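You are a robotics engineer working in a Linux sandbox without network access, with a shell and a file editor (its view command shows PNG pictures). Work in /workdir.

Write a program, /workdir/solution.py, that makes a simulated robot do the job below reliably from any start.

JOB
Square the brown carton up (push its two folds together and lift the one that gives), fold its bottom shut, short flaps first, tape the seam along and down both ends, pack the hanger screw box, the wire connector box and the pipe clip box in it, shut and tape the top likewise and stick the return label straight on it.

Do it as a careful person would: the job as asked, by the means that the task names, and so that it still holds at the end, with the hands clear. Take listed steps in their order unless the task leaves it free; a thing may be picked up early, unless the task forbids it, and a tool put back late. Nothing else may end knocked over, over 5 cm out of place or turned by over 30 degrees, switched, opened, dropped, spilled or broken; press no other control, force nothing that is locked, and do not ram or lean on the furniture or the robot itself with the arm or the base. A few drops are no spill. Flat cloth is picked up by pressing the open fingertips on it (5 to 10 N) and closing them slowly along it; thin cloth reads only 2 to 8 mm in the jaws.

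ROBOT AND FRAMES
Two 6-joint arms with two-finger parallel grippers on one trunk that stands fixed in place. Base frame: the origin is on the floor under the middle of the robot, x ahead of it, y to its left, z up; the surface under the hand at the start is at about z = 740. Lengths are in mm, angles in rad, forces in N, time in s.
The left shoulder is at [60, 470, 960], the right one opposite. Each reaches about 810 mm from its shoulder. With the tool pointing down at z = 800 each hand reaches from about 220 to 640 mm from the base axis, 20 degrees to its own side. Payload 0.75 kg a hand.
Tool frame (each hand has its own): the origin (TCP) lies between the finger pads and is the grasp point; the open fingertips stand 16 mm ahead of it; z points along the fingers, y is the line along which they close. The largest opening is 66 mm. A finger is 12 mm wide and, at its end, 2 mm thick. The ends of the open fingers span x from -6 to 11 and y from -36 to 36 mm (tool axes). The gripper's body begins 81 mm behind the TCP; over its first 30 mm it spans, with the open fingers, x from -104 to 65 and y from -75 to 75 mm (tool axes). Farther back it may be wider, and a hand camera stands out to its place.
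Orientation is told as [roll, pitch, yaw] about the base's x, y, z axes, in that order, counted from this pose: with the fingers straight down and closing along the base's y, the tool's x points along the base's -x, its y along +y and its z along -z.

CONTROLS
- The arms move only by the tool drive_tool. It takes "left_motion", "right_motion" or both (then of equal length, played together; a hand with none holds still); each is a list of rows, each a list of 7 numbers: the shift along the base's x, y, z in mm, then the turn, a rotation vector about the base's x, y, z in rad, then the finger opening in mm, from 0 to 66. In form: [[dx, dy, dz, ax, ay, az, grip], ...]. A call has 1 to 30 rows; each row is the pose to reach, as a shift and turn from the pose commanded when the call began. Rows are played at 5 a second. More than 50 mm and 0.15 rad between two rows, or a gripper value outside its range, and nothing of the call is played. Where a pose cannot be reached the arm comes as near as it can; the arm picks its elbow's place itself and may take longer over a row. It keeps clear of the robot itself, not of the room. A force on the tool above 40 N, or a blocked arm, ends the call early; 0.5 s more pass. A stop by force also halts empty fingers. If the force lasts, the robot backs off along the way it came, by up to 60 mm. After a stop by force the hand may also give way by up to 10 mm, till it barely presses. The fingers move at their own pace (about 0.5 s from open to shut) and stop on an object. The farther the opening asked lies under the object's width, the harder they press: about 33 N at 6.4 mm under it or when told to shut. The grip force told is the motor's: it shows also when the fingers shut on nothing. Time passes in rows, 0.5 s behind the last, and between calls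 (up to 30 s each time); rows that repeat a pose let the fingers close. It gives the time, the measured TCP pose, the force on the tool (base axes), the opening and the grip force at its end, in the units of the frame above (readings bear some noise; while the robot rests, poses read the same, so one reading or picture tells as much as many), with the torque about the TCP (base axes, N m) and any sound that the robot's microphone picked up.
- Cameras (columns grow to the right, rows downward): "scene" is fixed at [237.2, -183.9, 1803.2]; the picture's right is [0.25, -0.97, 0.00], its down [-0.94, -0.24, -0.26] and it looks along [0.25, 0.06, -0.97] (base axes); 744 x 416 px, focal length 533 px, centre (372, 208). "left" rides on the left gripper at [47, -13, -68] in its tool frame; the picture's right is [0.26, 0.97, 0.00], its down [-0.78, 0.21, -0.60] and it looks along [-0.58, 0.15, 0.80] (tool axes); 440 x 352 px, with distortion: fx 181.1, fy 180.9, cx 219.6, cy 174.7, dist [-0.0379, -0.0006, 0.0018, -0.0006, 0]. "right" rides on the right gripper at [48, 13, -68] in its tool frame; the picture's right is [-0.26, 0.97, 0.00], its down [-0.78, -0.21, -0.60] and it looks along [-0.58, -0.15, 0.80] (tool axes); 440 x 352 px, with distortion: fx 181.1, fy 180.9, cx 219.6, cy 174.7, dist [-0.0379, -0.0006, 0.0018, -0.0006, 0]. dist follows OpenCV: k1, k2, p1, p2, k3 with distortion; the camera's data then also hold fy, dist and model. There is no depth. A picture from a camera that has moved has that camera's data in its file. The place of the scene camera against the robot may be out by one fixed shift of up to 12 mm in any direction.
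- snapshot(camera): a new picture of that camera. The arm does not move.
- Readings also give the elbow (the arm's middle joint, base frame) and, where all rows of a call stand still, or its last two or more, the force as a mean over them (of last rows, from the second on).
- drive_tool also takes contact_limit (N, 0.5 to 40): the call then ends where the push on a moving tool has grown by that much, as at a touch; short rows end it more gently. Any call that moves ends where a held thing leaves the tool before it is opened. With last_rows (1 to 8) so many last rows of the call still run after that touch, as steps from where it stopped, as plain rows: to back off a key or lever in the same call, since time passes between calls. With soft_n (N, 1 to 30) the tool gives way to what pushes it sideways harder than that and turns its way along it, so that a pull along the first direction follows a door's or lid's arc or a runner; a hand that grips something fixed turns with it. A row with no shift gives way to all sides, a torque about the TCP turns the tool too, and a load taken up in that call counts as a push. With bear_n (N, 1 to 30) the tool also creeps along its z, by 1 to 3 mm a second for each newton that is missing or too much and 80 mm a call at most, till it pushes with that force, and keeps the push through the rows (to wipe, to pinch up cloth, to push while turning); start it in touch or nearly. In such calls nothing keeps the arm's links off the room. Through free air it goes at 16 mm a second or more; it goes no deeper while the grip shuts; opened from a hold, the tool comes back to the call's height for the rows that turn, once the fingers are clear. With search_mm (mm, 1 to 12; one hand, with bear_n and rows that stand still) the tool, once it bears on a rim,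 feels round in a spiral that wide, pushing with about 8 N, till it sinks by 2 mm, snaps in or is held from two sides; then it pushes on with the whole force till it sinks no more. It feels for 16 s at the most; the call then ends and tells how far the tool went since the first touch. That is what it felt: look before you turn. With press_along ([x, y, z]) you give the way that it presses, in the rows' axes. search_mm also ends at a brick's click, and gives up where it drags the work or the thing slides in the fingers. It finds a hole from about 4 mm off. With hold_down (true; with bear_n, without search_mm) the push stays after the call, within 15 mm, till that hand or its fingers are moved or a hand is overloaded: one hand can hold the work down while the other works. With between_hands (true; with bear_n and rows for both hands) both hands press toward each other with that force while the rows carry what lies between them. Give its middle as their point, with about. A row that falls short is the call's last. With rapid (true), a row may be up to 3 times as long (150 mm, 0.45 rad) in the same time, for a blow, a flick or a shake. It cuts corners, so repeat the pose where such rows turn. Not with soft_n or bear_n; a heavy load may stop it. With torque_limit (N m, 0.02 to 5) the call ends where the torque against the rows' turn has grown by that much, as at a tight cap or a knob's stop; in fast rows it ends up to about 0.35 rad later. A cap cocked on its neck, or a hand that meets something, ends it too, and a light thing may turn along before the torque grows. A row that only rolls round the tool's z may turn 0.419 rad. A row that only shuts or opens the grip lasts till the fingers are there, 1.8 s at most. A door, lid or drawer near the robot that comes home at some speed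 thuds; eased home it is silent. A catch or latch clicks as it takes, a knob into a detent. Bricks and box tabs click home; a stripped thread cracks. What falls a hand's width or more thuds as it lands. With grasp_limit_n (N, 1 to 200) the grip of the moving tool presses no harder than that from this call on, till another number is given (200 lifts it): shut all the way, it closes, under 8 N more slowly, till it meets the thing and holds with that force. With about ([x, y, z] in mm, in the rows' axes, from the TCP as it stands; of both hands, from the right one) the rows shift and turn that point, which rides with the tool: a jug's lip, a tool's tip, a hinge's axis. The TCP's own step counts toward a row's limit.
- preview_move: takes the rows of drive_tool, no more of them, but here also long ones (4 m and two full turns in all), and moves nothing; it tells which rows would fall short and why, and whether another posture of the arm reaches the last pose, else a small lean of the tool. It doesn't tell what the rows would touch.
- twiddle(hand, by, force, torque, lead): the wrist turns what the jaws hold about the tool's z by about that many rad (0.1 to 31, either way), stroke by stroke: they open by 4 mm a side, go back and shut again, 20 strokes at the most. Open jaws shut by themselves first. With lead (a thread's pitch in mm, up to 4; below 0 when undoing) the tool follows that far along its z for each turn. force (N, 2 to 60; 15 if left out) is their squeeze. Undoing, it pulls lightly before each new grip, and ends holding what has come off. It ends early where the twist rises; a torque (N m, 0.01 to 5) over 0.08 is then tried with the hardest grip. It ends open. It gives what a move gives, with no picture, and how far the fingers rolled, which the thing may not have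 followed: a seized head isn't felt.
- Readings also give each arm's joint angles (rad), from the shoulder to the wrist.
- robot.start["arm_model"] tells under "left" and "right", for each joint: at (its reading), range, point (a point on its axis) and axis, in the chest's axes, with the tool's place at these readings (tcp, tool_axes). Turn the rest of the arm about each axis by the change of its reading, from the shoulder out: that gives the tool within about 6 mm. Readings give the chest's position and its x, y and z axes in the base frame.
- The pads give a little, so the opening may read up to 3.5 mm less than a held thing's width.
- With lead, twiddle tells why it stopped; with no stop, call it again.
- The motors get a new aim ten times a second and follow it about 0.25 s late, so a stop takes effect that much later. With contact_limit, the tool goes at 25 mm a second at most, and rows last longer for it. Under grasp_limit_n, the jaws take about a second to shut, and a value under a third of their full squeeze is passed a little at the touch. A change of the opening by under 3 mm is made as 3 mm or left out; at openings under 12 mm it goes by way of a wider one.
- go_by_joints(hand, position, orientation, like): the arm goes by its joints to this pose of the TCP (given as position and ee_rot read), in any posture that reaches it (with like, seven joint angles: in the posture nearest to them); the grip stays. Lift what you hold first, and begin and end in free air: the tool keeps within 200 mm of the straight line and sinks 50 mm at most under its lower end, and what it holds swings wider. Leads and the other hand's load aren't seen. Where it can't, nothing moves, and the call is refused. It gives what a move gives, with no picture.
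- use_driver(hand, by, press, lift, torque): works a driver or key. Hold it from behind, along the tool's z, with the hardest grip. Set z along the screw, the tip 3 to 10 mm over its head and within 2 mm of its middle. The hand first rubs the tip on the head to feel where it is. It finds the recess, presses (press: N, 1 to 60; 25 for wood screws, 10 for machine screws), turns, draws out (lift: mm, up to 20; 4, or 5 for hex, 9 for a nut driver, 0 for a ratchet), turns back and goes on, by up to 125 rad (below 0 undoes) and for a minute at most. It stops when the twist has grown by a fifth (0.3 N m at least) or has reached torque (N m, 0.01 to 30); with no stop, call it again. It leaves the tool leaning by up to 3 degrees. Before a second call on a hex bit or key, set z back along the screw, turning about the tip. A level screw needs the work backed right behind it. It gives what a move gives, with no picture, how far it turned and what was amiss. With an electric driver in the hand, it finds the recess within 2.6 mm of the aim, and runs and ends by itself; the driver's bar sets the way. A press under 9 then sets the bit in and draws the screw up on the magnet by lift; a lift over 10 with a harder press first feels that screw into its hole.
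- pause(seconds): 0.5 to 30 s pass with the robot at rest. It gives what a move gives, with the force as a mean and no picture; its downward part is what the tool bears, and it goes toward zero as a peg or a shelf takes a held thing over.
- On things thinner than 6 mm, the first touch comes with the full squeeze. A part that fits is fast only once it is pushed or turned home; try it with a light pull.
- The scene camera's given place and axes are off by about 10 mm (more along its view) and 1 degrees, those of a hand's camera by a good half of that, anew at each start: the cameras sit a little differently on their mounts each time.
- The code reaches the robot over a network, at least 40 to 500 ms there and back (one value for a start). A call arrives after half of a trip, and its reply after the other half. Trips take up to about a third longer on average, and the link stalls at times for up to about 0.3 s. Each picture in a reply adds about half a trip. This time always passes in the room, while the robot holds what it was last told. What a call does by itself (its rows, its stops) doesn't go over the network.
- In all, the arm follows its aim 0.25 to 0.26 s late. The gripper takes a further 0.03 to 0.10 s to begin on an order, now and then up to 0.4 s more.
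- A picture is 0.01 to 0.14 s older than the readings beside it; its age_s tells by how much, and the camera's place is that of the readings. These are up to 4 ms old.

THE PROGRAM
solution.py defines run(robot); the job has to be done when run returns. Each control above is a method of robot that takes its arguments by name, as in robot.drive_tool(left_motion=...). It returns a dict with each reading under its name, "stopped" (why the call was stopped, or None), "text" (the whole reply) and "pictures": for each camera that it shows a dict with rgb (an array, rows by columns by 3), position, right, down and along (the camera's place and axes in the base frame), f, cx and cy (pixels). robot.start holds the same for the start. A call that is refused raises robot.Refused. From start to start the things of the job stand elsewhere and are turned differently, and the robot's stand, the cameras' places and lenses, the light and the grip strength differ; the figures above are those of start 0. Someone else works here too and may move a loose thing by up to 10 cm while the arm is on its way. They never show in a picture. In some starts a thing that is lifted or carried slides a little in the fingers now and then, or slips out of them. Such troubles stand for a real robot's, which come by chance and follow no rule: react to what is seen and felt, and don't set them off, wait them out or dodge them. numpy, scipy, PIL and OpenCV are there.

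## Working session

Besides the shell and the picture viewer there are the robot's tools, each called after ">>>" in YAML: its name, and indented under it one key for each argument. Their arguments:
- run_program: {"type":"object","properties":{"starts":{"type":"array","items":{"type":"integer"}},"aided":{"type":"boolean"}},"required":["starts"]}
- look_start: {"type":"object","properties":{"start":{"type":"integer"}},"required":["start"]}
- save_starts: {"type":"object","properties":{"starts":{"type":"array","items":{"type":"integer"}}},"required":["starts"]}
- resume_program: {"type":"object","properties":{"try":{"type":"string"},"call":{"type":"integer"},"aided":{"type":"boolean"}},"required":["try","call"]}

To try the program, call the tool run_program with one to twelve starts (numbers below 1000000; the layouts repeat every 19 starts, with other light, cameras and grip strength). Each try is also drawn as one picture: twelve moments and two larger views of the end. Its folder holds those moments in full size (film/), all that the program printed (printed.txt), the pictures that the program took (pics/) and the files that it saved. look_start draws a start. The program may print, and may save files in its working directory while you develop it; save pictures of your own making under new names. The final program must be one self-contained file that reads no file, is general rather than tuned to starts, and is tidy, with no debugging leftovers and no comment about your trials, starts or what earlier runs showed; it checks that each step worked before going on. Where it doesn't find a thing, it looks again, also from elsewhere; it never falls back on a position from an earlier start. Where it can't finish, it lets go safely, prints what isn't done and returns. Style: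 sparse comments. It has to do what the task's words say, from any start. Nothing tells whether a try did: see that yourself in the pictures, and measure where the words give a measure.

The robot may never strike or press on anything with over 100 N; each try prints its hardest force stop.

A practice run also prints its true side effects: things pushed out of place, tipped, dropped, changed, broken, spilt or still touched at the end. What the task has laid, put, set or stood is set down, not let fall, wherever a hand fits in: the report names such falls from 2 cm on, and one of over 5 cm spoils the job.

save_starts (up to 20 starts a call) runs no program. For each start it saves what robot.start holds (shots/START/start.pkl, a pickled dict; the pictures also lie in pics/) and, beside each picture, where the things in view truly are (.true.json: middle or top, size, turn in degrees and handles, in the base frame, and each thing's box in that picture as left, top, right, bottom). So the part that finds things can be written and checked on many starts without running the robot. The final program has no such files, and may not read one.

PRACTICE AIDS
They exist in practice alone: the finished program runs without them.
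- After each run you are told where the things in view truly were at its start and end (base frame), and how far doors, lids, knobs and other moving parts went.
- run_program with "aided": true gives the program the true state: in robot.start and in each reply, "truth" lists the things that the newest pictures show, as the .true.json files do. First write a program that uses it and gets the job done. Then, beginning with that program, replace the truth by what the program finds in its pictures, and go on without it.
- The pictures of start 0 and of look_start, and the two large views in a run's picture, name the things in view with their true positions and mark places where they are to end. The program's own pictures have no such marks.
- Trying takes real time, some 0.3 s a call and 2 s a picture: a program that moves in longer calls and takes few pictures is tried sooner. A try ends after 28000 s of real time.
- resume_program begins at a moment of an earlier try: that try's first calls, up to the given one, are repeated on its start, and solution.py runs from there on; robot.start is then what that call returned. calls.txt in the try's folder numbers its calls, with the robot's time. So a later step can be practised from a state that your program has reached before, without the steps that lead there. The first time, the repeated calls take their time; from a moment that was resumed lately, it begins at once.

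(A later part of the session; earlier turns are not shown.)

```bash
cd /workdir; cat src/b_world.py; sed -n '/def gun_faces/,$p' src/c_core.py
```

```text
# ---------------------------------------------------------------- the things

LENGTH, WIDTH, WALL, FLAP, CARD = 240., 170., 94., 85., 4.
ON_FLAPS, ON_BOTTOM = TABLE + 135, TABLE + 53
BOXES = {'hanger screw box': (105, 55, 40), 'wire connector box': (85, 52, 40), 'pipe clip box': (80, 50, 36)}
FEEDER, LABEL, GUN = (145, 118, 75), (114, 76), (330, 125, 65)
FLAPS = ('left', 'right', 'front', 'back')
FAR_LIMIT, ROBOT_FRONT = 690., 200.
LABEL_HEIGHT, LABEL_PLACE, DROOP, TOP_FACE = TABLE + 75, -41., 31, 54.
# Balls (x, y, z, radius) that wrap the open hand, in its tool frame.
HAND_BALLS = np.array([(0, s * y, z, r) for s in (1, -1) for y, z, r in ((36, 12, 5), (42, -12, 12), (48, -50, 22), (55, -97, 22))]
                      + [(45, 0, -85, 22), (-80, 0, -102, 26), (0, 0, -140, 35), (0, 0, -200, 40)], float)


class Thing:
    """Something on the table: e points along it, f across it."""

    def __init__(self, c, az, size=None):
        self.c, self.az, self.size = vec(*c), az, size
        c, s = math.cos(math.radians(az)), math.sin(math.radians(az))
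        self.axes = np.array([[c, s, 0], [s, -c, 0], [0, 0, 1]])
        self.e, self.f = self.axes[:2]

    def at(self, e=0., f=0., z=0.):
        return self.c + e * self.e + f * self.f + z * Z

    def local(self, p):
        return (p - self.c) @ self.axes.T

    def outline(self):
        return np.array([self.at(i * self.size[0] / 2, j * self.size[1] / 2) for i in np.linspace(-1, 1, 9)
                         for j in np.linspace(-1, 1, 5)])

    def distance(self, p):
        d = self.local(p)
        over = np.stack([abs(d[..., 0]) - self.size[0] / 2, abs(d[..., 1]) - self.size[1] / 2,
                         p[..., 2] - TABLE - self.size[2]], -1)
        return np.linalg.norm(np.maximum(over, 0), axis=-1)


TOP = Thing((0, 0, TABLE), 0, (4000, 4000, 0))
PLATFORM = Thing((0, 0, TABLE), 0, (2 * ROBOT_FRONT, 1400, 95))


def gun_parts(gun):
    """Handle, frame and roll."""
    return [Thing(gun.at(e, f), gun.az, size) for e, f, size in ((-93, 17, (135, 32, 48)), (45, 18, (220, 95, 60)), (30, -6, (100, 112, 60)))]


def hand_gap(p, R, things):
    balls = p + HAND_BALLS[:, :3] @ R.T
    return min([(t.distance(balls) - HAND_BALLS[:, 3]).min() for t in things], default=99)


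def flap_point(k, flap, radius, angle, along=0., off=5.):
    """On the outer face of an upper flap of the standing carton; angle 90 is shut."""
    out, half, hinge, side = {'left': (k.e, LENGTH / 2 + 1, 47, k.f), 'right': (-k.e, LENGTH / 2 + 1, 47, k.f),
                              'front': (-k.f, WIDTH / 2 + 1, 51.5, k.e), 'back': (k.f, WIDTH / 2 + 1, 51.5, k.e)}[flap]
    return (k.c + half * out + hinge * Z + along * side + radius * (cos(angle) * Z - sin(angle) * out)
            + off * (cos(angle) * out + sin(angle) * Z))


# What each stage needs round the carton: rectangles (e0, e1, f0, f1) that must be free above a height,
# places (e, f, z) that each wrist must reach, the ends of its middle line, and their good and least distance
# from the table's edge.
FOOT = (-130, 130, -90, 90, 0)
STAGES = {
    'square': dict(free=[(-290, 134, -138, 138, 0), (0, 198, -138, 138, 50), (0, 270, -20, 20, 0),
                         (170, 250, -105, 65, 50), (-430, 0, -40, 40, 0)],
                   left=[(290, 0, 895), (370, 0, 830)], right=[(-70, 0, 1060), (-190, 0, 1110), (-450, 0, 900)],
                   ends=(-300, 150), margin=(42, 17), wish=None),
    'bottom': dict(free=[FOOT, (-290, 290, -30, 30, 45)],
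                   left=[(218, 83, 1150), (221, -115, 1170), (150, 0, 1110)],
                   right=[(-91, -87, 1180), (-87, 46, 1150), (-497, -164, 930), (-340, 0, 875)],
                   ends=(-120, 120), margin=(108, 42), wish=(395, -60, 90)),
    'top': dict(free=[FOOT, (-400, 340, -45, 35, 45)],
                left=[(210, 100, 1040), (221, -115, 1090), (24, 0, 975), (0, -24, 1020), (90, 0, 1160)],
                right=[(-91, -87, 1100), (-87, 46, 1070), (-497, -164, 850), (-340, 0, 815)],
                ends=(-120, 120), margin=(105, 42), wish=(395, 0, 90)),
}


def zone_gaps(centres, az, zones, points):
    """Least distance of points (x, y, top) from the zones, for each carton place."""
    d = points[None, :, :2] - centres[:, None, :2]
    e, f = d @ heading(az)[:2], d @ heading(az - 90)[:2]
    gaps = [np.where(points[:, 2] > TABLE + z, np.maximum(np.maximum(e0 - e, e - e1), np.maximum(f0 - f, f - f1)), 99).min(1)
            for e0, e1, f0, f1, z in zones]
    return np.min(gaps, 0)


def outlines(things):
    return np.array([level(p, TABLE + t.size[2]) for t in things for p in t.outline()])


def place_costs(need, things, edges, now, centres, az, lane=None):
    """How awkward each place of the carton is for a stage; with a lane to keep free, it is slid there."""
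    (edge, left_edge), points = edges, outlines(things)
    wish = need['wish'] or (*now.c[:2], 90)
    cost = (.0005 if lane else .004) * np.sum((centres[:, :2] - wish[:2]) ** 2, 1) + (.05 if lane else .3) * (az - wish[2]) ** 2
    gap = zone_gaps(centres, az, need['free'], points)
    if lane:
        gap = np.minimum(gap, zone_gaps(centres, az, [FOOT], outlines([lane])) + 15)
        for t in .3, .6:
            gap = np.minimum(gap, zone_gaps(now.c + t * (centres - now.c), now.az + t * (az - now.az), [FOOT], points) + 10)
    cost += .25 * np.maximum(0, 40 - gap) ** 2 + 12 * np.maximum(0, 15 - gap) ** 2
    for h in HANDS:
        for e, f, z in need[h]:
            wrist = centres + e * heading(az) + f * heading(az - 90) + z * Z
            cost += np.maximum(0, np.linalg.norm(wrist - SHOULDER[h], axis=1) - 565) ** 2
            cost += (z < 920) * np.maximum(0, ROBOT_FRONT + 100 + f / 2 - wrist[:, 0]) ** 2
    near, far = sorted(end * cos(az) for end in need['ends'])
    for margin, weight in zip(need['margin'], (.6, 12)):
        cost += weight * np.maximum(0, edge + margin - near - centres[:, 0]) ** 2
    cost += np.maximum(0, ROBOT_FRONT + 150 - near / (2 if need['wish'] else 1) - centres[:, 0]) ** 2
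    cost += np.maximum(0, centres[:, 0] + 150 + far - FAR_LIMIT) ** 2
    return cost + .5 * np.maximum(0, centres[:, 1] + (135 if lane else 265) - left_edge) ** 2


def plan_place(need, things, edges, now, lane=None, turns=None):
    """The least cost and its place."""
    centres = np.array([(x, y, 0.) for x in np.arange(330, 560, 5) for y in np.arange(-380, 300 if lane else 120, 10)])
    if turns is None:
        turns = range(70, 111, 10) if lane else range(80, 111, 5) if need['wish'] else range(75, 126, 5)
    costs = np.array([place_costs(need, things, edges, now, centres, az, lane) for az in turns])
    i, j = np.unravel_index(costs.argmin(), costs.shape)
    return costs[i, j], Thing(centres[j], turns[i])


def label_grip(label, skew, roll, back=0):
    return tip_at(label.at(-40) - back * heading(label.az + skew), aim(label.az + skew, 72, roll))


def plan_label(label, things, edges, now):
    """Which hand takes the label, how, and where the carton must stand to let it."""
    plans = []
    for hand, skew, roll in itertools.product(HANDS, (0, 15, -15, 30, -30), (90, -90)):
        s, other = SIDE[hand], HANDS[hand == 'left']
        poses = [label_grip(label, skew, roll, back) for back in (0, 45)]
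        if all(reaches(hand, *pose) for pose in poses):
            p, R = poses[1]
            lane = Thing(p - 105 * R[:, 2] - 20 * R[:, 0], label.az + skew, (200, 170, 100))
            need = {'free': [FOOT, (-330, 330, -45, 35, 45)], 'ends': (-120, 120), 'margin': (92, 42), 'wish': (*now.c[:2], now.az),
                    hand: [(s * (39 + 205 * cos(skew)), LABEL_PLACE - s * 205 * sin(skew), 940), (s * 350, 0, 880)],
                    other: [(-s * 110, LABEL_PLACE, 1005), (-s * 350, 0, 880)]}
            cost, place = plan_place(need, things, edges, now, lane)
            lay = [tip_at(place.at(s * 30, LABEL_PLACE, ON_BOTTOM + 100), aim(place.az + 90 + 90 * s + skew + a, 72, roll)) for a in (-8, 8)]
            cost += 2000 * sum(not reaches(hand, *pose, 700) for pose in lay)
            plans.append((cost + .15 * skew ** 2 + max(0, stretch(hand, *poses[0]) - 565) ** 2, hand, skew, roll, place))
    if not plans:
        raise Failed('the label is out of reach')
    return min(plans, key=lambda plan: plan[0])
def gun_faces(view, origin, axes):
    eye = (view.eye - origin) @ axes
    roll = [(ROLL, AMBER, True)] + [(HUB + 26 * np.sign(eye[2]) * Z, RED, True)] * int(abs(eye[2]) > 40)
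    parts = sorted([[(HANDLE, RED, True)], roll, [(ROLLER, GREY, False)]], key=lambda part: -norm(part[0][0].mean(0) - eye))
    return [(origin + corners @ axes.T, code, outlined) for part in parts for corners, code, outlined in part]


def lying_gun(x, y, az):
    return vec(x, y, TABLE + 29), turn(Z, az)


# ---------------------------------------------------------------- calibration

def ground(z=TABLE, grain=2.):
    x, y = np.meshgrid(np.arange(150, 760, grain), np.arange(-880, 540, grain))
    return np.dstack([x, y, np.full_like(x, z)])


def wood_grain(view, points):
    """The pattern of the table as seen from above, and where it shows well."""
    light, red, yellow = view.tones(1.)
    wood = np.float32((red > 0) & (red + yellow > .15) & (red + yellow < 1.1) & (light > np.percentile(light, 90) - 1.3))
    d, top = points - view.eye, view.sample(light, points)
    return (np.clip(blur(top, .8) - blur(top, 3), -.06, .06),
            view.sample(wood, points) * (np.linalg.norm(d, axis=2) < -2.1 * d[..., 2]) * (d @ view.axes[:, 2] > 0))


def match_grain(scene, view, points, reach, half=12):
    """Pixels of the two pictures that show the same patches of the table, with their heights."""
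    whole, (part, clear) = wood_grain(scene, points)[0], wood_grain(view, points)
    pairs, m = [], half + reach
    spots = np.argwhere(cv2.blur(clear, (2 * half + 1,) * 2)[m:-m:7, m:-m:7] > .93) * 7 + m
    for i, j in spots[::1 + len(spots) // 160]:
        fit = cv2.matchTemplate(whole[i - m:i + m + 1, j - m:j + m + 1], part[i - half:i + half + 1, j - half:j + half + 1],
                                cv2.TM_CCOEFF_NORMED)
        _, best, _, (x, y) = cv2.minMaxLoc(fit)
        if best > .6 and 0 < min(x, y) and max(x, y) < 2 * reach:
            pairs.append([*scene.project(points[i + y - reach, j + x - reach]), *view.project(points[i, j]), points[i, j, 2]])
    return np.reshape(pairs, (-1, 5))


FINGER_CORNERS = np.array([[6, 34.3, TIP], [6, -34.3, TIP]])


def finger_corners(views, pose):
    """The open fingers' corners in a hand's pictures: black in all of them."""
    view, (p, R) = views[0], pose
    grey = blur(np.max([v.rgb.mean(2) for v in views], 0), 1)
    blobs, corners = cv2.connectedComponents(np.uint8(grey < .38 * np.percentile(grey, 75)))[1], []
    for corner in FINGER_CORNERS:
        at, *ends = view.project(p + (corner + [[0, 0, 0], [-11, 0, 0], [3, .35 * corner[1], -20]]) @ R.T)
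        near = blobs * (np.linalg.norm(view.pixels() - at, axis=2) < 50)
        if not near.any():
            raise Failed('a finger does not show in its camera')
        finger = view.pixels()[near == np.bincount(near[near > 0]).argmax()]
        corners.append(finger[np.argmin(finger @ sum(unit(end - at) for end in ends))])
    return np.array(corners)


def calibrate(scene, shots, points):
    """Errors of the scene camera, the joints and the hand cameras that make all pictures of the table agree."""
    spread = np.r_[12, 12, 15, [.017] * 3, np.tile([.015, .012, .012, .05, .04, .06, 5, 5, 5, .01, .01, .01], 2)]
    corners = {h: finger_corners([view for view, _ in shots[h]], shots[h][0][1]) for h in HANDS}

    def split(z):
        camera, *hands = np.split(z * spread, [6, 18])
        return camera, dict(zip(HANDS, hands))

    def views(z):
        camera, errors = split(z)
        return scene.moved(camera[:3], camera[3:]), [view.carried(pose, offset_pose(h, pose, errors[h][:6]), errors[h][6:])
                                                     for h in HANDS for view, pose in shots[h]]

    def misfit(z):
        above, below = views(z)
        return np.concatenate([(view.on_level(m[:, 2:4], m[:, 4]) - above.on_level(m[:, :2], m[:, 4]))[:, :2]
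                               for view, m in zip(below, matches)])

    def residuals(z, scale):
        errors, miss = split(z)[1], misfit(z)
        size = np.linalg.norm(miss, axis=1, keepdims=True) / scale + 1e-9
        tips = [shots[h][0][0].carried(shots[h][0][1], (0 * Z, np.eye(3)), errors[h][6:]).project(FINGER_CORNERS) - corners[h]
                for h in HANDS]
        return np.r_[(miss * np.sqrt(np.log1p(size ** 2)) / size).ravel() / 6, np.ravel(tips) / 1.5, z]

    z = np.zeros(len(spread))
    for reach, scale in (30, 12), (12, 4), (5, 2.5):
        above, below = views(z)
        matches = [match_grain(above, view, points, reach) for view in below]
        z = least_squares(residuals, z, args=(scale,), max_nfev=12, ftol=1e-4).x
    good = np.linalg.norm(misfit(z), axis=1) < 4
    log('calibrated', good.sum(), len(good), [len(m) for m in matches], z)
    if good.sum() < max(150, .5 * len(good)):
        raise Failed('the cameras do not agree')
    return split(z)


# ---------------------------------------------------------------- finding things

def find_flat(scene, empty):
    view = carton_view(scene, empty, vec(450, -330, TABLE), 1000)

    def score(x):
        return view.score(lying_faces(view, *x, 1))

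    places = itertools.product(range(320, 640, 30), range(-480, -60, 30), range(60, 130, 10))
    best, x = max((maximise(score, seed, (12, 12, 4), 10, 24) for seed in sorted(places, key=score)[-4:]), key=lambda fit: fit[0])
    return fit_lying(scene, empty, vec(*x, 2), False)


def surprise(x, expected, spread):
    """A bounded price for straying from what is expected, so that clear evidence still wins."""
    return 220 * np.sum(1 - 1 / (1 + ((x - expected) / spread) ** 2))


def fit_lying(scene, empty, guess, wide):
    view = carton_view(scene, empty, vec(guess[0], guess[1] - 60, TABLE + 60), 720)

    def score(x):
        return view.score(lying_faces(view, *x)) - 5 * surprise(x[3], guess[3], 8)

    seeds = [(guess, (6, 6, 2, 3))]
    if wide:
        for turns, angles in (range(-75, 76, 15), [1]), ((-15, 0, 15), (25, 50, 70, 90)):
            places = [guess * (1, 1, 1, 0) + step for step in itertools.product(range(-100, 101, 50), range(-120, 121, 40), turns, angles)]
            seeds += [(seed, (20, 20, 6, 8)) for seed in sorted(places, key=score)[-2:]]
    best, x = max((maximise(score, *seed, 12, 28) for seed in seeds), key=lambda fit: fit[0])
    return maximise(score, np.r_[x[:3], max(x[3], 0)], (2, 2, .7, 2), 6, 20)


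def fit_standing(scene, empty, height, guess, free):
    """Place, turn, shear and flap angles; only the free flaps may be far from their guess."""
    view = carton_view(scene, empty, vec(guess[0], guess[1], height), 560)
    gap = bool({'front', 'back'} & set(free) and min(guess[4:6]) > 60)
    free = [4 + FLAPS.index(flap) for flap in free]
    # A long flap that is half open looks much like a shut one, so it has to show clearly.
    likely, doubt = (90, 2) if gap else (guess[free], 1)
    stiff = np.array([0, 0, 0, 40 if height == ON_BOTTOM else 6] + [1.5 * (i not in free) for i in range(4, 8)])

    def score(x):
        return (view.score(standing_faces(view, height, *x, gap=gap)) - stiff @ (x - guess) ** 2 - doubt * surprise(x[free], likely, 15)
                - surprise(x[:3], guess[:3], (25, 25, 8)))

    def flaps(x):
        for i in free[::-1]:
            x = max((np.r_[x[:i], angle, x[i + 1:]] for angle in range(-42, 115, 6)), key=score)
        return x

    places = [guess + np.r_[shift, np.zeros(5)] for shift in itertools.product(*[range(-100, 101, 25)] * 2, (-20, -10, 0, 10, 20))]
    fits = []
    for seed in [guess, flaps(guess)] + sorted(places, key=score)[-2:]:
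        x = maximise(score, seed, (12, 12, 4, 1, 2, 2, 2, 2), 7, 24)[1]
        fits.append(maximise(score, flaps(x), (3, 3, 1.5, 1, 4, 4, 4, 4), 7, 24))
    return maximise(score, flaps(max(fits, key=lambda fit: fit[0])[1]), (2, 2, 1, 1, 3, 3, 3, 3), 8, 28)


def search(view, faces, centre, span, angles, fits, flat=False):
    """The place and turn (x, y, az) at which a model best fits, with its mean evidence; it is swept over a level first."""
    plan = paint_view(view.from_above(centre, span, 1.5 if flat else 3.))
    points, seeds = plan.on_level(plan.pixels(), centre[2]), []
    allowed, middle = fits(points), np.rint(plan.centre).astype(int)
    for az in angles:
        canvas = plan.paint(faces(plan, *centre[:2], az))
        x, y, w, h = cv2.boundingRect(canvas)
        fit = sum(cv2.filter2D(plan.maps[code], -1, np.float32(canvas[y:y + h, x:x + w] == code), anchor=tuple(middle - (x, y)),
                               borderType=cv2.BORDER_CONSTANT) for code in range(1, EDGES + 8 * flat) if code in canvas)
        seeds.append((*points.reshape(-1, 3)[np.where(allowed, fit, -1e6).argmax(), :2], az))
    view = plan if flat else paint_view(view)

    def score(x):
        return view.score(faces(view, *x))

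    x = max((maximise(score, seed, (4, 4, 4), 8, 20) for seed in sorted(seeds, key=score)[-4:]), key=lambda fit: fit[0])[1]
    log('   share', '%.2f' % view.share(faces(view, *x)), x)
    return view.share(faces(view, *x)), x


def find_box(view, name, centre, span, fits):
    floor, size = centre[2], BOXES[name]
    share, x = search(view, lambda view, *x: box_faces(name, floor, *x), centre + size[2] * Z, span, range(0, 180, 6), fits, True)
    return share, Thing((x[0], x[1], floor), x[2], size)


def find_label(view, fits):
    share, x = search(view, lambda view, *x: feeder_faces(*x), vec(520, 0, LABEL_HEIGHT), 760, range(-90, 91, 10), fits)
    return Thing((x[0], x[1], LABEL_HEIGHT), x[2]) if share > .35 else None


def find_stuck_label(view, k):
    """The label on the carton's top, in the carton's frame."""
    top = k.c[2] + TOP_FACE
    share, x = search(view, lambda view, x, y, az: label_faces(Thing((x, y, top), az)), level(k.c, top), 400,
                      k.az + np.arange(-30, 31, 6), lambda p: np.all(abs(k.local(p)[..., :2] - (0, LABEL_PLACE)) < (70, 30), -1), True)
    return Thing(k.local(vec(x[0], x[1], top)), wrap(x[2] - k.az, 180)) if share > .45 else None


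def fit_held_label(view, tip, az):
    """How the drooping label lies in the fingers: along, across and turned."""
    view = paint_view(view.facing(tip + 40 * heading(az), 300, 1.5))

    def faces(along, across, skew):
        k = Thing(Thing(tip, az).at(along, across), az + skew)
        return [(np.array([k.at(s * cos(DROOP), f * LABEL[1] / 2, -s * sin(DROOP)) for s, f in ((0, -1), (97, -1), (97, 1), (0, 1))]),
                 WHITE, True)]

    x = max((maximise(lambda x: view.score(faces(*x)), (0, 0, skew), (6, 6, 6), 10, 24) for skew in (-20, 0, 20)),
            key=lambda fit: fit[0])[1]
    log('   label share', '%.2f' % view.share(faces(*x)), x)
    return x if view.share(faces(*x)) > .3 else None


def find_gun(view):
    share, x = search(view, lambda view, *x: gun_faces(view, *lying_gun(*x)), vec(420, -620, TABLE + 50), 900, range(-60, 61, 6),
                      lambda p: p[..., 1] < -300)
    return Thing(Thing((x[0], x[1], TABLE), x[2]).at(93, -17), x[2], GUN) if share > .4 else None


def taped(views, k, side):
    """Whether tape runs from the seam's middle down one end: there the card's colour changes in one picture at least."""
    top = [(e, TOP_FACE) for e in range(0, 116, 10)]
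    track = top + [(LENGTH / 2 + CARD, TOP_FACE - down) for down in range(14, 45, 10)]
    points = np.array([[k.at(side * e, f, z) for f in (-42, -35, -15, -8, 8, 15, 35, 42)] for e, z in track])
    change = np.zeros(len(track))
    for view in views:
        tones = view.sample(view.tones().transpose(1, 2, 0).copy(), points)
        left, on, right = np.median(tones[:, :2], 1), np.median(tones[:, 2:6], 1), np.median(tones[:, 6:], 1)
        shows = (tones[..., 0].min(1) > 3.3) & ((np.arange(len(track)) < len(top)) | (side * k.local(view.eye)[0] > 200))
        seen = np.min([np.linalg.norm((on - beside) * (.5, 1, 1), axis=1) for beside in (left, right)], 0)
        log('   tape', side, np.rint(100 * seen * shows).astype(int))
        change = np.maximum(change, shows * seen)
    bare = change < .09
    return not np.any(bare[1:] & bare[:-1])


def find_edges(scene, close):
    """The table's near edge (x) and left edge (y); the hand's picture fills in where the other ends or is hidden."""
    points = ground()
    x, y = points[0, :, 0], points[:, 0, 1]
    middle = (abs(points[..., 0] - 460) < 120) & (abs(points[..., 1] - 80) < 150)

    def wood_in(view):
        light, red, yellow = (view.sample(tone, points) for tone in view.tones(1.))
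        warm = red + yellow
        return np.uint8((warm > .5 * np.percentile(warm[middle], 85)) & (light > np.percentile(light[middle], 70) - .6))

    wood = wood_in(scene) | cv2.erode(wood_in(close), disc(4))
    edge = x[np.cumsum(.35 - wood[(y > -150) & (y < 200)].mean(0)).argmax()]
    return edge, y[np.cumsum((wood[:, (x > edge + 15) & (x < edge + 300)].mean(1) - .3) * (y > 0)).argmax()]


def hanging_gun(hand, pose, lean, along, across, aside):
    """The gun's frame in a hand: it swings between the fingertips by lean, and its handle's middle lies off them."""
    p, R = pose
    u, v = sin(lean) * R[:, 0] + cos(lean) * R[:, 2], -SIDE[hand] * R[:, 1]
    axes = np.stack([u, v, np.cross(u, v)], 1)
    return p + TIP * R[:, 2] + axes @ vec(along, across, aside), axes


def fit_hanging(views, hand, pose, guess):
    middle = hanging_gun(hand, pose, *guess)
    views = [paint_view(view.facing(middle[0] + 100 * middle[1][:, 0], 480, 1.8)) for view in views]

    def score(x):
        frame = hanging_gun(hand, pose, *x)
        return sum(view.score(gun_faces(view, *frame)) for view in views) - 12 * np.sum(((x - guess) / (8, 5, 5, 4)) ** 2)

    x = max((maximise(score, guess + (d, 0, 0, 0), (5, 5, 5, 3), 10, 24) for d in (-14, 0, 14)), key=lambda fit: fit[0])[1]
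    share = max(view.share(gun_faces(view, *hanging_gun(hand, pose, *x))) for view in views)
    log('   held share', '%.2f' % share, x)
    return x if share > .1 else None


def handle_distance(view, pose):
    """How far from the right hand's camera the gun hangs in the fingers, from the width of its handle."""
    p, R = pose
    _, red, yellow = view.tones()
    points = p + TIP * R[:, 2] - np.arange(5, 26, 5)[:, None, None] * Z + np.arange(-35, 35, .25)[:, None] * R[:, 1]
    width = np.median((view.sample(np.minimum(ramp(red, .25, .5), ramp(yellow, .4, .2)), points) > 0).sum(1)) / 4
    return norm((view.eye - p - TIP * R[:, 2])[:2]) * 22 / max(width, 10)
```

```bash
cd /workdir; cat runs/136_start91/log.txt | cut -c1-220 | tail -70; ls runs/136_start91/p | tail -30; sed -n '/^HANDLE/,/def gun_faces/p;/^ROLL/p' src/c_core.py | head -30; cat tl.py t2.py strips.py
```

```text
#570 R(384,-226,1043) lag(-10,19,6) F(-0,0,2) g22
   ((-12, 150, 18), []) est (-3,-1,131) true (8,-2,136) slope 21 carton (-0,-2,0) g22 holder (69,1,56) (3,-2,13) F (0,-0,2)
   held share 0.64 [30.   9.7  2.  -3.6]
#573 R(386,-215,1009) lag(-0,4,10) F(0,1,2) g22
   ((-12, 100, 18), []) est (-13,1,102) true (-2,-1,100) slope 21 carton (-0,-2,0) g22 holder (69,1,56) (3,-1,12) F (1,0,2)
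   held share 0.65 [30.   7.8  5.5 -5.6]
off [-8.4  1.5 19. ] [123.6 -25.5 219.3]
#576 R(387,-213,969) lag(-2,3,6) F(1,1,4) g22
   ((-12, 60, 18), []) est (-18,2,72) true (-9,1,68) slope 19 carton (-0,-2,0) g22 holder (69,1,56) (3,-2,11) F (1,1,4)
#578 R(388,-213,962) lag(-1,2,2) F(1,2,4) g22 {'heard': 'rip'}
   ((-12, 50, 18), ['rip']) est (-19,3,67) true (-12,3,67) slope 18 carton (-0,-2,0) g22 holder (69,1,56) (3,-2,12) F (2,1,4)
#580 R(388,-212,941) lag(-2,2,1) F(2,1,6) g22 {'heard': 'rip'}
   ((-12, 27, 18), ['rip']) est (-22,2,51) true (-19,4,67) slope 12 carton (-0,-2,0) g22 holder (69,1,56) (2,-1,12) F (1,2,6)
#582 R(386,-245,936) lag(1,1,4) F(6,4,-5) g23 {'heard': 'rip'}
   ((20, 27, 18), ['rip']) est (12,1,44) true (11,6,67) slope 11 carton (-0,-2,0) g23 holder (69,1,56) (3,-1,13) F (4,6,-5)
#584 R(385,-274,937) lag(0,-1,4) F(7,3,-5) g23 {'heard': 'rip'}
   ((52, 27, 18), ['rip']) est (41,0,44) true (41,5,67) slope 11 carton (-1,-2,0) g23 holder (69,1,56) (3,-2,12) F (4,6,-5)
#586 R(385,-309,928) lag(-2,-1,1) F(0,2,4) g23 {'heard': 'rip'}
   ((84, 23, 16), ['rip']) est (73,2,44) true (73,5,67) slope 9 carton (-1,-2,0) g23 holder (69,1,56) (3,-2,12) F (2,0,4)
#588 R(381,-343,919) lag(0,-0,2) F(0,3,4) g23 {'heard': 'rip'}
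   ((114, 23, 14), ['rip']) est (104,-1,44) true (105,2,66) slope 7 carton (-1,-2,0) g23 holder (69,1,56) (3,-1,11) F (3,-0,4)
#590 R(377,-388,893) lag(4,-0,8) F(-4,2,1) g23
   ((152, 23, 9), []) est (144,-4,31) true (161,15,5) slope 16 carton (-1,-2,0) g23 holder (69,1,56) (4,-2,12) F (2,-4,1)
#592 L(405,72,861) lag(-13,2,0) F(-7,5,28) g66 bear24
#593 R(377,-382,871) lag(3,0,8) F(-5,1,2) g23
   ((141, 22, 4), []) est (133,-4,30) true (145,13,4) slope 10 carton (-3,-0,0) g23 holder (60,7,56) (7,-7,29) F (1,-5,2)
#595 R(384,-377,871) lag(-4,-5,6) F(2,-6,-2) g23 bear5.0
   ((0,), []) est (129,11,28) true (142,29,2) slope 11 carton (-3,-0,0) g23 holder (60,7,57) (7,-7,29) F (-6,2,-2)
#597 R(379,-376,884) lag(-5,-1,10) F(4,-6,-16) g23 bear5.0
   ((46,), []) est (128,8,39) true (142,25,14) slope 12 carton (-3,-0,0) g23 holder (59,7,57) (6,-6,30) F (-6,4,-16)
#599 R(375,-375,879) lag(-7,1,7) F(3,-7,0) g23 bear5.0
   ((28,), []) est (128,6,34) true (142,22,8) slope 12 carton (-3,-0,0) g23 holder (59,8,57) (5,-6,29) F (-7,4,0)
#601 R(370,-375,854) lag(-4,1,8) F(-4,-5,3) g23 bear5.0
   ((10,), []) est (129,1,8) true (141,18,-17) slope 12 carton (-3,-0,0) g23 holder (59,8,56) (5,-3,29) F (-5,-3,3)
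#603 R(372,-374,853) lag(-7,0,7) F(0,-10,0) g23 bear8.0
   ((0,), []) est (128,6,6) true (142,23,-19) slope 12 carton (-3,-0,0) g23 holder (59,8,56) (5,-4,29) F (-9,0,0)
#605 R(371,-373,889) lag(-10,-0,9) F(5,-9,-17) g23 bear8.0
   ((46,), []) est (127,7,40) true (142,23,14) slope 13 carton (-3,-0,0) g23 holder (59,8,56) (4,-3,30) F (-9,5,-17)
#607 R(369,-373,882) lag(-11,1,7) F(4,-10,0) g23 bear8.0
   ((28,), []) est (127,6,34) true (142,23,9) slope 12 carton (-3,-0,0) g23 holder (59,9,56) (4,-4,30) F (-10,5,0)
#609 R(364,-373,858) lag(-9,1,8) F(-2,-12,3) g23 bear8.0
   ((10,), []) est (128,3,10) true (143,19,-18) slope 13 carton (-3,-0,0) g23 holder (58,9,56) (3,-3,30) F (-12,-2,3)
#611 R(358,-206,1058) lag(15,-24,14) F(-6,-8,-10) g23 {'heard': 'snap, rip, snap'}
   ((119, 34, 60), ['snap, rip, snap']) est (115,-32,29) true (146,-17,25) slope 69 carton (-3,-0,0) g23 holder (58,9,56) (2,-3,30) F (-8,-6,-10)
#613 R(356,-281,1180) lag(3,-22,17) F(-4,-2,-12) g23
   ((245, 140, 70), []) est (226,-36,140) true (256,-22,140) slope 77 carton (-3,-0,0) g23 holder (58,9,56) (1,-2,30) F (-2,-4,-12)
== end @call 614 pics 113 clock 1058 real 129 cpu 3
0585_scene.pkl
0585_scene.png
0587_scene.pkl
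0587_scene.png
0589_scene.pkl
0589_scene.png
0591_scene.pkl
0591_scene.png
0594_scene.pkl
0594_scene.png
0596_scene.pkl
0596_scene.png
0598_scene.pkl
0598_scene.png
0600_scene.pkl
0600_scene.png
0602_scene.pkl
0602_scene.png
0604_scene.pkl
0604_scene.png
0606_scene.pkl
0606_scene.png
0608_scene.pkl
0608_scene.png
0610_scene.pkl
0610_scene.png
0612_scene.pkl
0612_scene.png
0614_scene.pkl
0614_scene.png
HANDLE = np.array(list(itertools.product((-62, 62), (-11, 11), (-15, 15))), float)
ROLL, HUB, ROLLER = drum(123, 23, 53, -25, 25), drum(123, 23, 37, 0), drum(230, -31, 13, -28, 28)
ROLL, HUB, ROLLER = drum(123, 23, 53, -25, 25), drum(123, 23, 37, 0), drum(230, -31, 13, -28, 28)
ROLLER_AT = vec(230, -31, 0)
ROLLER_AT = vec(230, -31, 0)


def gun_faces(view, origin, axes):
"""Test data loader."""
import cv2,numpy as np,pickle,glob,os,json
from mont import mont
np.set_printoptions(precision=1,suppress=True,linewidth=200)
def load(f):
    if not f.endswith('.pkl'): f=glob.glob('/workdir/runs/'+f.split('/')[0]+'/p/'+f.split('/')[1]+'*.pkl')[0]
    d=pickle.load(open(f,'rb')); d['pic']['rgb']=cv2.imread(f[:-4]+'.png')[...,::-1].copy(); d['file']=f
    d['T']={t['name'].replace('brown carton ',''):t for t in d['truth'] or []}; d['cam']=f[:-4].split('_')[-1]
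    return d
def proj(pic,p):
    d=(np.asarray(p,float)-pic['position'])@np.array([pic['right'],pic['down'],pic['along']]).T
    return d[...,:2]/d[...,2:]*pic['f']+(pic['cx'],pic['cy'])
def crop(im,c,r,s):
    cx,cy=int(c[0]),int(c[1]); i=cv2.copyMakeBorder(im,400,400,400,400,0)
    return cv2.resize(i[cy+400-r:cy+400+r,cx+400-r:cx+400+r],None,fx=s,fy=s,interpolation=cv2.INTER_CUBIC)

if os.path.exists('/workdir/v/a.png'): os.remove('/workdir/v/a.png')
import dev,time
S=dev.load()
def true_standing(d,guess):
    T=d['T']; cs=[]
    for n,t in T.items():
        if n.endswith('flap') and 'axis' in t and abs(t['axis'][2])<.2:
            pv=np.array(t['pivot'],float); a=S.azimuth(t['axis']); long=n.split()[0] in('front','back')
            if long:
                az=S.wrap(a-90,180)+90; f=S.heading(az-90); cs.append((pv-np.sign((pv-guess.c)@f)*87*f,az))
    if not cs: return None,{}
    k=S.Thing(np.mean([c for c,_ in cs],0),np.mean([a for _,a in cs])); ang={}
    up='bottom' if guess.c[2]>850 else 'top'
    for n in ('left','right','front','back'):
        m=f'{n} {up} flap'
        if m in T:
            q=k.local(np.array(T[m]['pivot'])); ang[('left' if q[0]>0 else 'right') if n in('left','right') else ('back' if q[1]>0 else 'front')]=T[m]['now']
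    return k,ang
def overlay(v,faces,s=1):
    im=v.rgb[...,::-1].copy(); c=v.paint(faces); im[c>=S.EDGES]=(0,0,255); return im
def grey(a,lo=-1,hi=1): return cv2.applyColorMap(np.clip((a-lo)/(hi-lo)*255,0,255).astype(np.uint8),cv2.COLORMAP_TURBO)
def calib(run):
    r=int(run.split('start')[1].split('/')[0]); return pickle.load(open(f'/workdir/v/c_{r}.pkl','rb')) if os.path.exists(f'/workdir/v/c_{r}.pkl') else (np.zeros(6),{h:np.zeros(12) for h in S.HANDS})
def cview(d):
    """calibrated view of a saved picture"""
    if 'view' in d: return S.View(d['pic']['rgb'] if 'dist' not in d['pic'] else S.View.of(d['pic']).rgb,*d['view'])
    cam,err=calib(d['file']); v=S.View.of(d['pic']); h=d['cam']
    if h=='scene': return v.moved(cam[:3],cam[3:])
    return v.carried(d['pose'][h],S.offset_pose(h,d['pose'][h],err[h][:6]),err[h][6:])
def top(v,k,z,w,h,g=.5):
    e,f=np.meshgrid(np.arange(-w/2,w/2,g),np.arange(-h/2,h/2,g))
    return v.sample(v.rgb,S.level(k.c,z)+e[...,None]*k.e+f[...,None]*k.f)
from tl import *
import sys
out=[];lab=[]
for a in sys.argv[1:]:
    d=load(a); v=cview(d); out.append(v.rgb[...,::-1]); lab.append(a)
mont(out,2,'v/a.png',1,lab)
import sys,glob,re
for run in sorted(sum((glob.glob(f'/workdir/runs/{r}_start*') for r in sys.argv[1:]),[])):
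    L=open(run+'/log.txt').read().split('\n'); cur=None; step=''; out=[]
    for l in L:
        if l.startswith('== '):
            if l[3].isdigit(): step=l[3]
            if cur: out.append(cur); cur=None
            if 'strip' in l: cur=f"{run.split('_')[-1]} s{step} {'R' if 'strip1' in l else 'L'}@{l.split('@call ')[1].split()[0]} "
        elif cur is not None:
            m=re.match(r"\s+\(\((.*?)\), \[(.*)\]\) est \((.*?)\)",l)
            if m:
                a=[int(x) for x in m[1].split(',') if x.strip()]; snd=m[2]
                s=('r' if 'rip' in snd.split('snap')[0] else '')+('S' if 'snap' in snd else '')+('r' if 'snap' in snd and 'rip' in snd.split('snap',1)[1] else '')
                if len(a)==1 and a[0]==0: cur+=f' |{m[3].split(",")[0]}:'
                if a[0]!=-12 or s: cur+=(s or '.')+' '
            m=re.match(r"\s+held share \S+ \[\s*(\S+)",l)
            if m: lean=m[1]
            if l.startswith('off'): cur+=f'lean{lean} '
        if 'seam is bare' in l: out.append('      BARE')
    print('\n'.join(out))
```

```bash
cd /workdir; grep -l "true (" runs/*/log.txt | tr '\n' ' '; echo; grep -h -A12 "((152" $(grep -l "true (" runs/1[0-3]*/log.txt) | grep "true (" | cut -c1-90 | head -40; python3 strips.py 135
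```

```text
runs/058_start5/log.txt runs/059_start5/log.txt runs/060_start5/log.txt runs/061_start5/log.txt runs/062_start5/log.txt runs/063_start5/log.txt runs/064_start5/log.txt runs/066_start5/log.txt runs/067_start5/log.txt runs/068_start5/log.txt runs/069_start5/log.txt runs/073_start5/log.txt runs/106_start0/log.txt runs/108_start13/log.txt runs/110_start13/log.txt runs/114_start8/log.txt runs/115_start8/log.txt runs/116_start8/log.txt runs/117_start8/log.txt runs/118_start8/log.txt runs/127_start40/log.txt runs/127_start46/log.txt runs/127_start50/log.txt runs/127_start51/log.txt runs/127_start52/log.txt runs/127_start53/log.txt runs/127_start55/log.txt runs/136_start91/log.txt 
   ((152, 16, 9), []) est (146,-0,21) true (159,0,34) slope 12 carton (4,-6) g22
   ((135, 16, 8), []) est (131,1,23) true (145,1,35) slope 11 carton (4,-6) g22
   ((126, 16, 8), []) est (126,2,20) true (140,2,31) slope 11 carton (4,-6) g22
   ((117, 16, 8), ['rip']) est (122,5,18) true (139,4,20) slope 13 carton (4,-6) g22
   ((108, 16, 8), ['rip']) est (119,9,16) true (141,6,13) slope 15 carton (5,-4) g23
   ((99, 16, 8), []) est (118,10,15) true (141,4,12) slope 16 carton (7,-2) g23
   ((96, -14, 8), []) est (115,6,-12) true (141,-1,-15) slope 16 carton (10,1) g23
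   ((152, 20, 9), ['snap, rip']) est (148,-0,36) true (151,-5,36) slope 12 carton (5,-5) g
   ((135, 20, 8), ['rip']) est (137,1,35) true (140,-4,34) slope 11 carton (5,-5) g22
   ((126, 20, 8), []) est (135,7,33) true (138,3,34) slope 10 carton (3,-5) g22
   ((117, 20, 8), []) est (133,10,29) true (139,6,23) slope 13 carton (3,-5) g22
   ((114, -10, 8), ['rip']) est (122,-3,2) true (139,8,-10) slope 15 carton (-5,-11) g23
   ((96, 20, 60), ['snap']) est (119,-6,23) true (146,8,25) slope 69 carton (-7,-11) g23
   ((245, 140, 70), []) est (245,-18,156) true (270,1,160) slope 77 carton (-5,-11) g23
   ((152, 10, 9), []) est (145,-3,18) true (166,12,3) slope 17 carton (4,-7) g23
   ((135, 10, 8), []) est (130,0,19) true (151,15,6) slope 16 carton (4,-7) g23
   ((126, 10, 8), []) est (121,-1,20) true (142,13,6) slope 16 carton (4,-7) g23
   ((117, 10, 8), ['rip']) est (120,11,18) true (141,25,5) slope 16 carton (4,-7) g23
   ((108, 10, 8), []) est (120,15,13) true (142,29,-0) slope 17 carton (4,-7) g23
   ((105, -20, 8), []) est (120,12,-15) true (142,27,-27) slope 17 carton (4,-7) g23
   ((87, 10, 60), ['snap, rip']) est (120,-9,8) true (148,5,16) slope 72 carton (4,-7) g23
   ((152, 26, 9), ['rip']) est (147,-5,30) true (153,-5,25) slope 12 carton (3,-6) g22
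   ((135, 26, 8), []) est (134,-2,31) true (139,-2,27) slope 11 carton (3,-6) g22
   ((126, 26, 8), ['rip']) est (134,9,32) true (140,10,26) slope 12 carton (3,-6) g22
   ((117, 26, 8), []) est (131,12,30) true (140,9,18) slope 14 carton (3,-6) g22
   ((114, -4, 8), ['rip, snap, rip']) est (130,6,0) true (139,4,-14) slope 15 carton (3,-6
   ((96, 26, 60), ['snap']) est (128,-3,18) true (146,-4,21) slope 69 carton (3,-6) g23
   ((245, 140, 70), []) est (243,-20,136) true (260,-19,140) slope 76 carton (3,-6) g23
   ((152, 9, 9), []) est (144,-2,16) true (160,4,13) slope 15 carton (2,3) g23
   ((135, 9, 8), []) est (130,-1,16) true (146,7,14) slope 13 carton (2,3) g23
   ((126, 9, 8), []) est (125,4,17) true (142,12,13) slope 14 carton (2,3) g23
   ((117, 9, 8), ['rip']) est (122,11,14) true (142,15,6) slope 15 carton (2,3) g23
   ((108, 9, 8), []) est (122,14,10) true (141,19,3) slope 15 carton (2,3) g23
   ((105, -21, 8), []) est (121,11,-20) true (141,17,-27) slope 17 carton (2,3) g23
   ((87, 9, 60), ['snap, rip, snap']) est (117,-9,4) true (146,-15,13) slope 72 carton (2,
   ((152, -1, 9), []) est (144,-3,5) true (162,4,5) slope 15 carton (2,3) g23
   ((134, -1, 4), []) est (128,-3,5) true (145,3,3) slope 10 carton (2,3) g23
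   ((127, -1, 4), ['snap, rip']) est (123,3,6) true (142,10,4) slope 10 carton (2,3) g23
   ((120, -1, 4), []) est (123,12,5) true (142,17,2) slope 11 carton (2,3) g23
   ((113, -1, 4), []) est (123,13,2) true (142,19,-2) slope 12 carton (2,3) g23
start88 s2 R@277 lean28.7 r r r r r r .  |130:. r r r S . 
start88 s2 L@321 lean37. r r r r r . .  |135:r r r r S . 
start88 s8 R@573 lean30.3 r r r r r r .  |131:r r r rSr S . 
start88 s8 L@617 lean36.3 r r r r r r r .  |132:r r r r Sr . 
start89 s2 R@271 lean27.7 r r r r r . .  |125:r r r r Sr S 
start89 s2 L@315 lean32.6 r r r r r r r .  |131:r r r r S . 
start89 s8 R@597 lean27.6 r r r r r r . .  |128:r r r rSr S . 
start89 s8 L@641 lean35.6 r r r r r r .  |132:r r r r rSr . 
start90 s2 R@296 lean29.6 r r r r r r .  |133:r r r r S . 
start90 s2 L@340 lean28.1 r r r r r r . .  |126:r r r r S . 
start90 s8 R@615 lean29. r r r r r r r .  |128:. . . r Sr . 
start90 s8 L@659 lean27.5 r r r r r r .  |129:r r r r Sr . 
      BARE
start91 s2 R@248 lean23.7 r r r r r . .  |123:. . r r S . 
start91 s2 L@291 lean33. r r r r r r r .  |132:r r r r S . 
start91 s8 R@569 lean30.4 r r r . r . .  |128:. . . .  |127:. . . . Sr . 
start91 s8 L@615 lean34.6 r r r r r r .  |130:r r r rSr rS . 
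      BARE
start91 s8 R@715 lean24.6 r r r r r r . .  |127:. . . .  |126:. . . . Sr . 
      BARE
start91 s8 R@793 lean25. r r r r r r . .  |129:. . . .  |129:. . . . Sr . 
      BARE
start91 s8 R@869 lean26. r r r r r r . .  |126:. . . .  |125:. . . . Sr . 
start92 s2 R@280 lean25.9 r r r r r r . .  |125:r r r r S . 
start92 s2 L@324 lean37.3 r r r r r r r .  |129:r r r r S . 
start92 s8 R@585 lean24. r r r r r . Sr .  |126:r r r r Sr . 
start92 s8 L@631 lean36.6 r r r r r r r .  |131:r r r r rS . 
start93 s2 R@242 lean25.3 r r r r r r . .  |126:Sr Sr Sr Sr  |126:. . . . S . 
start93 s2 L@289 lean35.5 r r r r r r .  |124:. . . .  |120:. . . . S . 
      BARE
start93 s2 L@422 lean36.7 r r r r r r r .  |126:. Sr Sr Sr  |124:. . . . S . 
      BARE
start93 s2 L@536 lean32.7 r r r r r r r .  |129:r r r r S . 
start94 s2 R@249 lean27.5 r r r r r r .  |126:. . . .  |125:. . . . S . 
start94 s2 L@297 lean36.6 r r r r r . .  |129:r r r r S . 
      BARE
start94 s2 R@435 lean25.5 r r r r r r r .  |128:r r r r S . 
start94 s2 L@477 lean35.5 r r r r r . .  |126:r r r r rS . 
start94 s8 R@740 lean25.8 r r r r r r r .  |124:. . . rSr S . 
start94 s8 L@784 lean36.4 r r r r r . .  |130:r r r r Sr . 
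start95 s2 R@244 lean21.5 r r r r r r r .  |126:. r r r S . 
start95 s2 L@287 lean35.5 r r r r r r r .  |132:r r r r S . 
start95 s8 R@546 lean21.2 r r r r . r r .  |126:Sr Sr Sr Sr  |126:. rSr rSr rSr S . 
start95 s8 L@591 lean27.8 r r r r r r r .  |134:r r r rSr rS . 
      BARE
start95 s8 R@691 lean23.6 r r r r r r r .  |126:r r r rSr S . 
start96 s2 R@244 lean29.1 r r r r r r .  |130:. . . .  |127:. . . . S . 
start96 s2 L@291 lean30.2 r r r r r . .  |128:. . r r S . 
      BARE
start96 s2 R@391 lean30.5 r r r r r r . .  |129:. . . .  |127:. . . Sr S . 
      BARE
start96 s2 R@539 lean26.3 r r r r r r r .  |127:r r r r S . 
start96 s2 L@582 
start97 s2 R@307 lean28.1 r r r r r r r .  |127:r r r r S . 
start97 s2 L@350 lean26.7 r r r r r r r  |139:. r r r S . 
start97 s8 R@610 lean27.7 r r r r r r r .  |132:r r r rSr rS . 
start97 s8 L@653 lean25.8 r r r r r r r  |137:. r r r S . 
start98 s2 R@274 lean27.4 r r r r r r r .  |125:r r r r S . 
start98 s2 L@318 lean35.5 r r r r r r . .  |127:r r r r S . 
start99 s2 R@296 lean25.8 r r r r r r r .  |128:r r r r S . 
start99 s2 L@339 lean33. r r r r r r .  |131:r r r r S . 
start99 s8 R@607 lean26.8 r r r r r r . .  |123:. . . .  |123:. . . . Sr . 
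start99 s8 L@655 lean33.8 r r r r r r r .  |129:r r r r Sr . 
      BARE
start99 s8 R@765 lean27.5 r r r r r r r .  |122:. . . .  |122:. . . . Sr . 
      BARE
start99 s8 R@844 lean27.1 r r r r r r r .  |125:. . . .  |125:. . . . Sr . 
      BARE
start99 s8 R@922 lean26.5 r r r r r r r .  |124:r r r rSr rS . 
```

```bash
cd /workdir; sed -n '1,/^def gun_faces/p' src/c_core.py | sed -n '1,215p' | grep -v '^$' | sed -n '1,135p'
```

```text
# ---------------------------------------------------------------- pictures
NOTHING, LIT, DARK, CARDBOARD, HOLE, EDGES = 0, 1, 2, 3, 4, 10
WHITE, PALE, AROUND, GREY, TEAL, PURPLE, ORANGE, RED, AMBER = range(1, 10)
LEAST_FIT, LEAST_BOX, SURE_BOX = 900, .24, .45
TINTS = dict(zip(BOXES, (TEAL, PURPLE, ORANGE)))
def blur(image, sigma):
    return cv2.GaussianBlur(image, (0, 0), sigma)
def ramp(x, low, high):
    """-1 at low, 1 at high."""
    return np.clip(2 * (x - low) / (high - low) - 1, -1, 1)
def disc(radius):
    return cv2.getStructuringElement(cv2.MORPH_ELLIPSE, (2 * radius + 1,) * 2)
def steps(tones):
    """The contrast across a line through each pixel, for eight directions."""
    layers, (y, x), maps = np.dstack([tones[0], 1.5 * tones[1], tones[2]]), np.mgrid[-6:7, -6:7], []
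    for a in np.arange(8) * 22.5:
        along, across = x * cos(a) + y * sin(a), y * cos(a) - x * sin(a)
        kernel = across * np.exp(-(along / 3) ** 2 / 2 - (across / .8) ** 2 / 2)
        maps.append(np.linalg.norm(cv2.filter2D(layers, -1, kernel / abs(kernel).sum() * 2), axis=2))
    return np.maximum(np.array(maps) - np.mean(maps, 0), 0)
def edge_maps(contrast, faint):
    return np.array([blur(step / (step + faint), .7) for step in contrast]) - .12
def maximise(score, start, spread, rounds=14, count=40):
    """Cross-entropy search; gives the best score and its parameters."""
    random, mean, root = np.random.default_rng(1), vec(*start), np.diag(vec(*spread))
    best = score(mean), mean
    weights = np.log(count // 4 + .5) - np.log(np.arange(1, count // 4 + 1))
    weights /= weights.sum()
    for _ in range(rounds):
        steps = random.standard_normal((count, len(mean))) @ root.T
        scores = np.array([score(mean + step) for step in steps])
        good = steps[np.argsort(-scores)[:len(weights)]]
        if scores.max() > best[0]:
            best = scores.max(), mean + good[0]
        mean = mean + weights @ good
        root = np.linalg.cholesky(.5 * root @ root.T + .5 * (good.T * weights) @ good + 1e-9 * np.eye(len(mean)))
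    return best
class View:
    """A picture with its pinhole camera; painted models are scored against its maps of evidence."""
    def __init__(self, rgb, eye, axes, focal, centre):
        self.rgb, self.eye, self.axes, self.focal, self.centre = rgb, eye, axes, focal, centre
        self.shape = rgb.shape[:2]
    @classmethod
    def of(cls, picture):
        rgb, focal = picture['rgb'], vec(picture['f'], picture.get('fy', picture['f']))
        centre = vec(picture['cx'], picture['cy'])
        if 'dist' in picture:
            lens = np.array([[focal[0], 0, centre[0]], [0, focal[1], centre[1]], [0, 0, 1]])
            rgb = cv2.undistort(np.ascontiguousarray(rgb), lens, vec(*picture['dist']))
        u, _, vt = np.linalg.svd(np.array([picture[key] for key in ('right', 'down', 'along')], float).T)
        return cls(rgb, vec(*picture['position']), u @ vt, focal, centre)
    def blank(self):
        return View(np.zeros_like(self.rgb), self.eye, self.axes, self.focal, self.centre)
    def moved(self, shift, swing=np.zeros(3)):
        return View(self.rgb, self.eye + shift, rotation(swing) @ self.axes, self.focal, self.centre)
    def carried(self, old, new, slip):
        """A hand's camera, taken from one tool pose to another, with the error of its mount."""
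        eye, axes = old[1].T @ (self.eye - old[0]) + slip[:3], rotation(slip[3:]) @ old[1].T @ self.axes
        return View(self.rgb, new[0] + new[1] @ eye, new[1] @ axes, self.focal, self.centre)
    def project(self, points):
        d = (points - self.eye) @ self.axes
        return d[..., :2] / np.maximum(d[..., 2:], 5) * self.focal + self.centre
    def rays(self, pixels):
        d = (pixels - self.centre) / self.focal
        return np.concatenate([d, np.ones_like(d[..., :1])], -1) @ self.axes.T
    def on_level(self, pixels, z):
        rays = self.rays(pixels)
        return self.eye + rays * ((z - self.eye[2]) / np.minimum(rays[..., 2], -.01))[..., None]
    def facing(self, point, span, grain):
        """The picture as if turned to a point: span mm wide there, at grain mm a pixel."""
        along, n = unit(point - self.eye), int(span / grain)
        right = unit(np.cross(self.axes[:, 1], along))
        view = View(np.zeros((n, n)), self.eye, np.stack([right, np.cross(along, right), along], 1),
                    vec(1, 1) * norm(point - self.eye) / grain, vec(n, n) / 2)
        source = self.project(self.eye + 100 * view.rays(view.pixels())).astype(np.float32)
        view.rgb = cv2.remap(self.rgb, source, None, cv2.INTER_CUBIC)
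        return view
    def from_above(self, point, span, grain):
        """The level through a point as if seen from straight above."""
        n = int(span / grain)
        view = View(np.zeros((n, n)), point + 1e5 * Z, np.diag([1., -1, -1]), vec(1, 1) * 1e5 / grain, vec(n, n) / 2)
        view.rgb = self.sample(self.rgb, view.on_level(view.pixels(), point[2]))
        return view
    def sample(self, image, points):
        return cv2.remap(image, self.project(points).astype(np.float32), None, cv2.INTER_LINEAR)
    def pixels(self):
        return np.indices(self.shape)[::-1].transpose(1, 2, 0).astype(float)
    def tones(self, sigma=.8):
        """Logarithms of brightness, of red over green and of green over blue."""
        r, g, b = np.log(blur(self.rgb.astype(np.float32), sigma) + 8).transpose(2, 0, 1)
        return np.array([(r + g + b) / 3, r - g, g - b])
    def weigh(self, regions, edges):
        self.maps = np.zeros((EDGES + 8, *self.shape), np.float32)
        self.maps[1:1 + len(regions)], self.maps[EDGES:] = regions, edges
        self.index = np.arange(self.maps[0].size).reshape(self.shape)
    def paint(self, faces):
        """Faces are (corners, map, outlined), farthest first; two corners make a line, many a convex body."""
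        canvas = np.zeros(self.shape, np.uint8)
        pixels, at = np.rint(16 * self.project(np.concatenate([face[0] for face in faces]))).astype(np.int32), 0
        for corners, code, outlined in faces:
            ring, at = pixels[at:at + len(corners)], at + len(corners)
            if len(ring) > 4:
                ring = cv2.convexHull(ring)[:, 0]
            if len(ring) > 2:
                cv2.fillConvexPoly(canvas, ring, int(code), 8, 4)
            if outlined:
                ring = ring.tolist()
                for a, b in zip(ring, ring[1:] + ring[:1]):
                    cv2.line(canvas, a, b, EDGES + round(math.atan2(b[1] - a[1], b[0] - a[0]) * 8 / math.pi) % 8, 1, 8, 4)
        return canvas
    def score(self, faces):
        canvas = self.paint(faces)
        x, y, w, h = cv2.boundingRect(canvas)
        part = np.s_[y:y + h, x:x + w]
        return float(self.maps.take(canvas[part] * np.int32(self.index.size) + self.index[part]).sum())
    def share(self, faces):
        """The mean evidence over the painted pixels."""
        return self.score(faces) / max(np.count_nonzero(self.paint(faces)), 50)
def panel(view, origin, u, v):
    """A face of the carton, dark where it stands steeply."""
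    n = np.array([u[1] * v[2] - u[2] * v[1], u[2] * v[0] - u[0] * v[2], u[0] * v[1] - u[1] * v[0]])
    up = n[2] / math.sqrt(n @ n) * (1 if n @ (view.eye - origin) > 0 else -1)
    return np.array([origin, origin + u, origin + u + v, origin + v]), LIT if up > .7 else DARK if up < .25 else CARDBOARD, True
def lying_faces(view, x, y, az, angle):
    k = Thing((x, y, TABLE + 3), az)
    angle = max(angle, 0)
    rise = (WIDTH + 3) * sin(angle) * Z - (WIDTH - 3) * cos(angle) * k.e
    left, right, across = k.at(LENGTH / 2 + 1, -137), k.at(-LENGTH / 2 - 1, -137), 274 * k.f
    walls = [(left, right - left), (right + 3 * Z, rise), (left + 3 * Z, rise), (left + 3 * Z + rise, right - left)]
    if angle > 45 and k.local(view.eye)[0] < -LENGTH / 2:
        walls[1:3] = walls[2], walls[1]
    faces = []
    for i, (origin, u) in enumerate(walls):
        corners, shade, _ = panel(view, origin, u, across)
        faces.append((corners, shade if i or angle < 15 else CARDBOARD, True))
```

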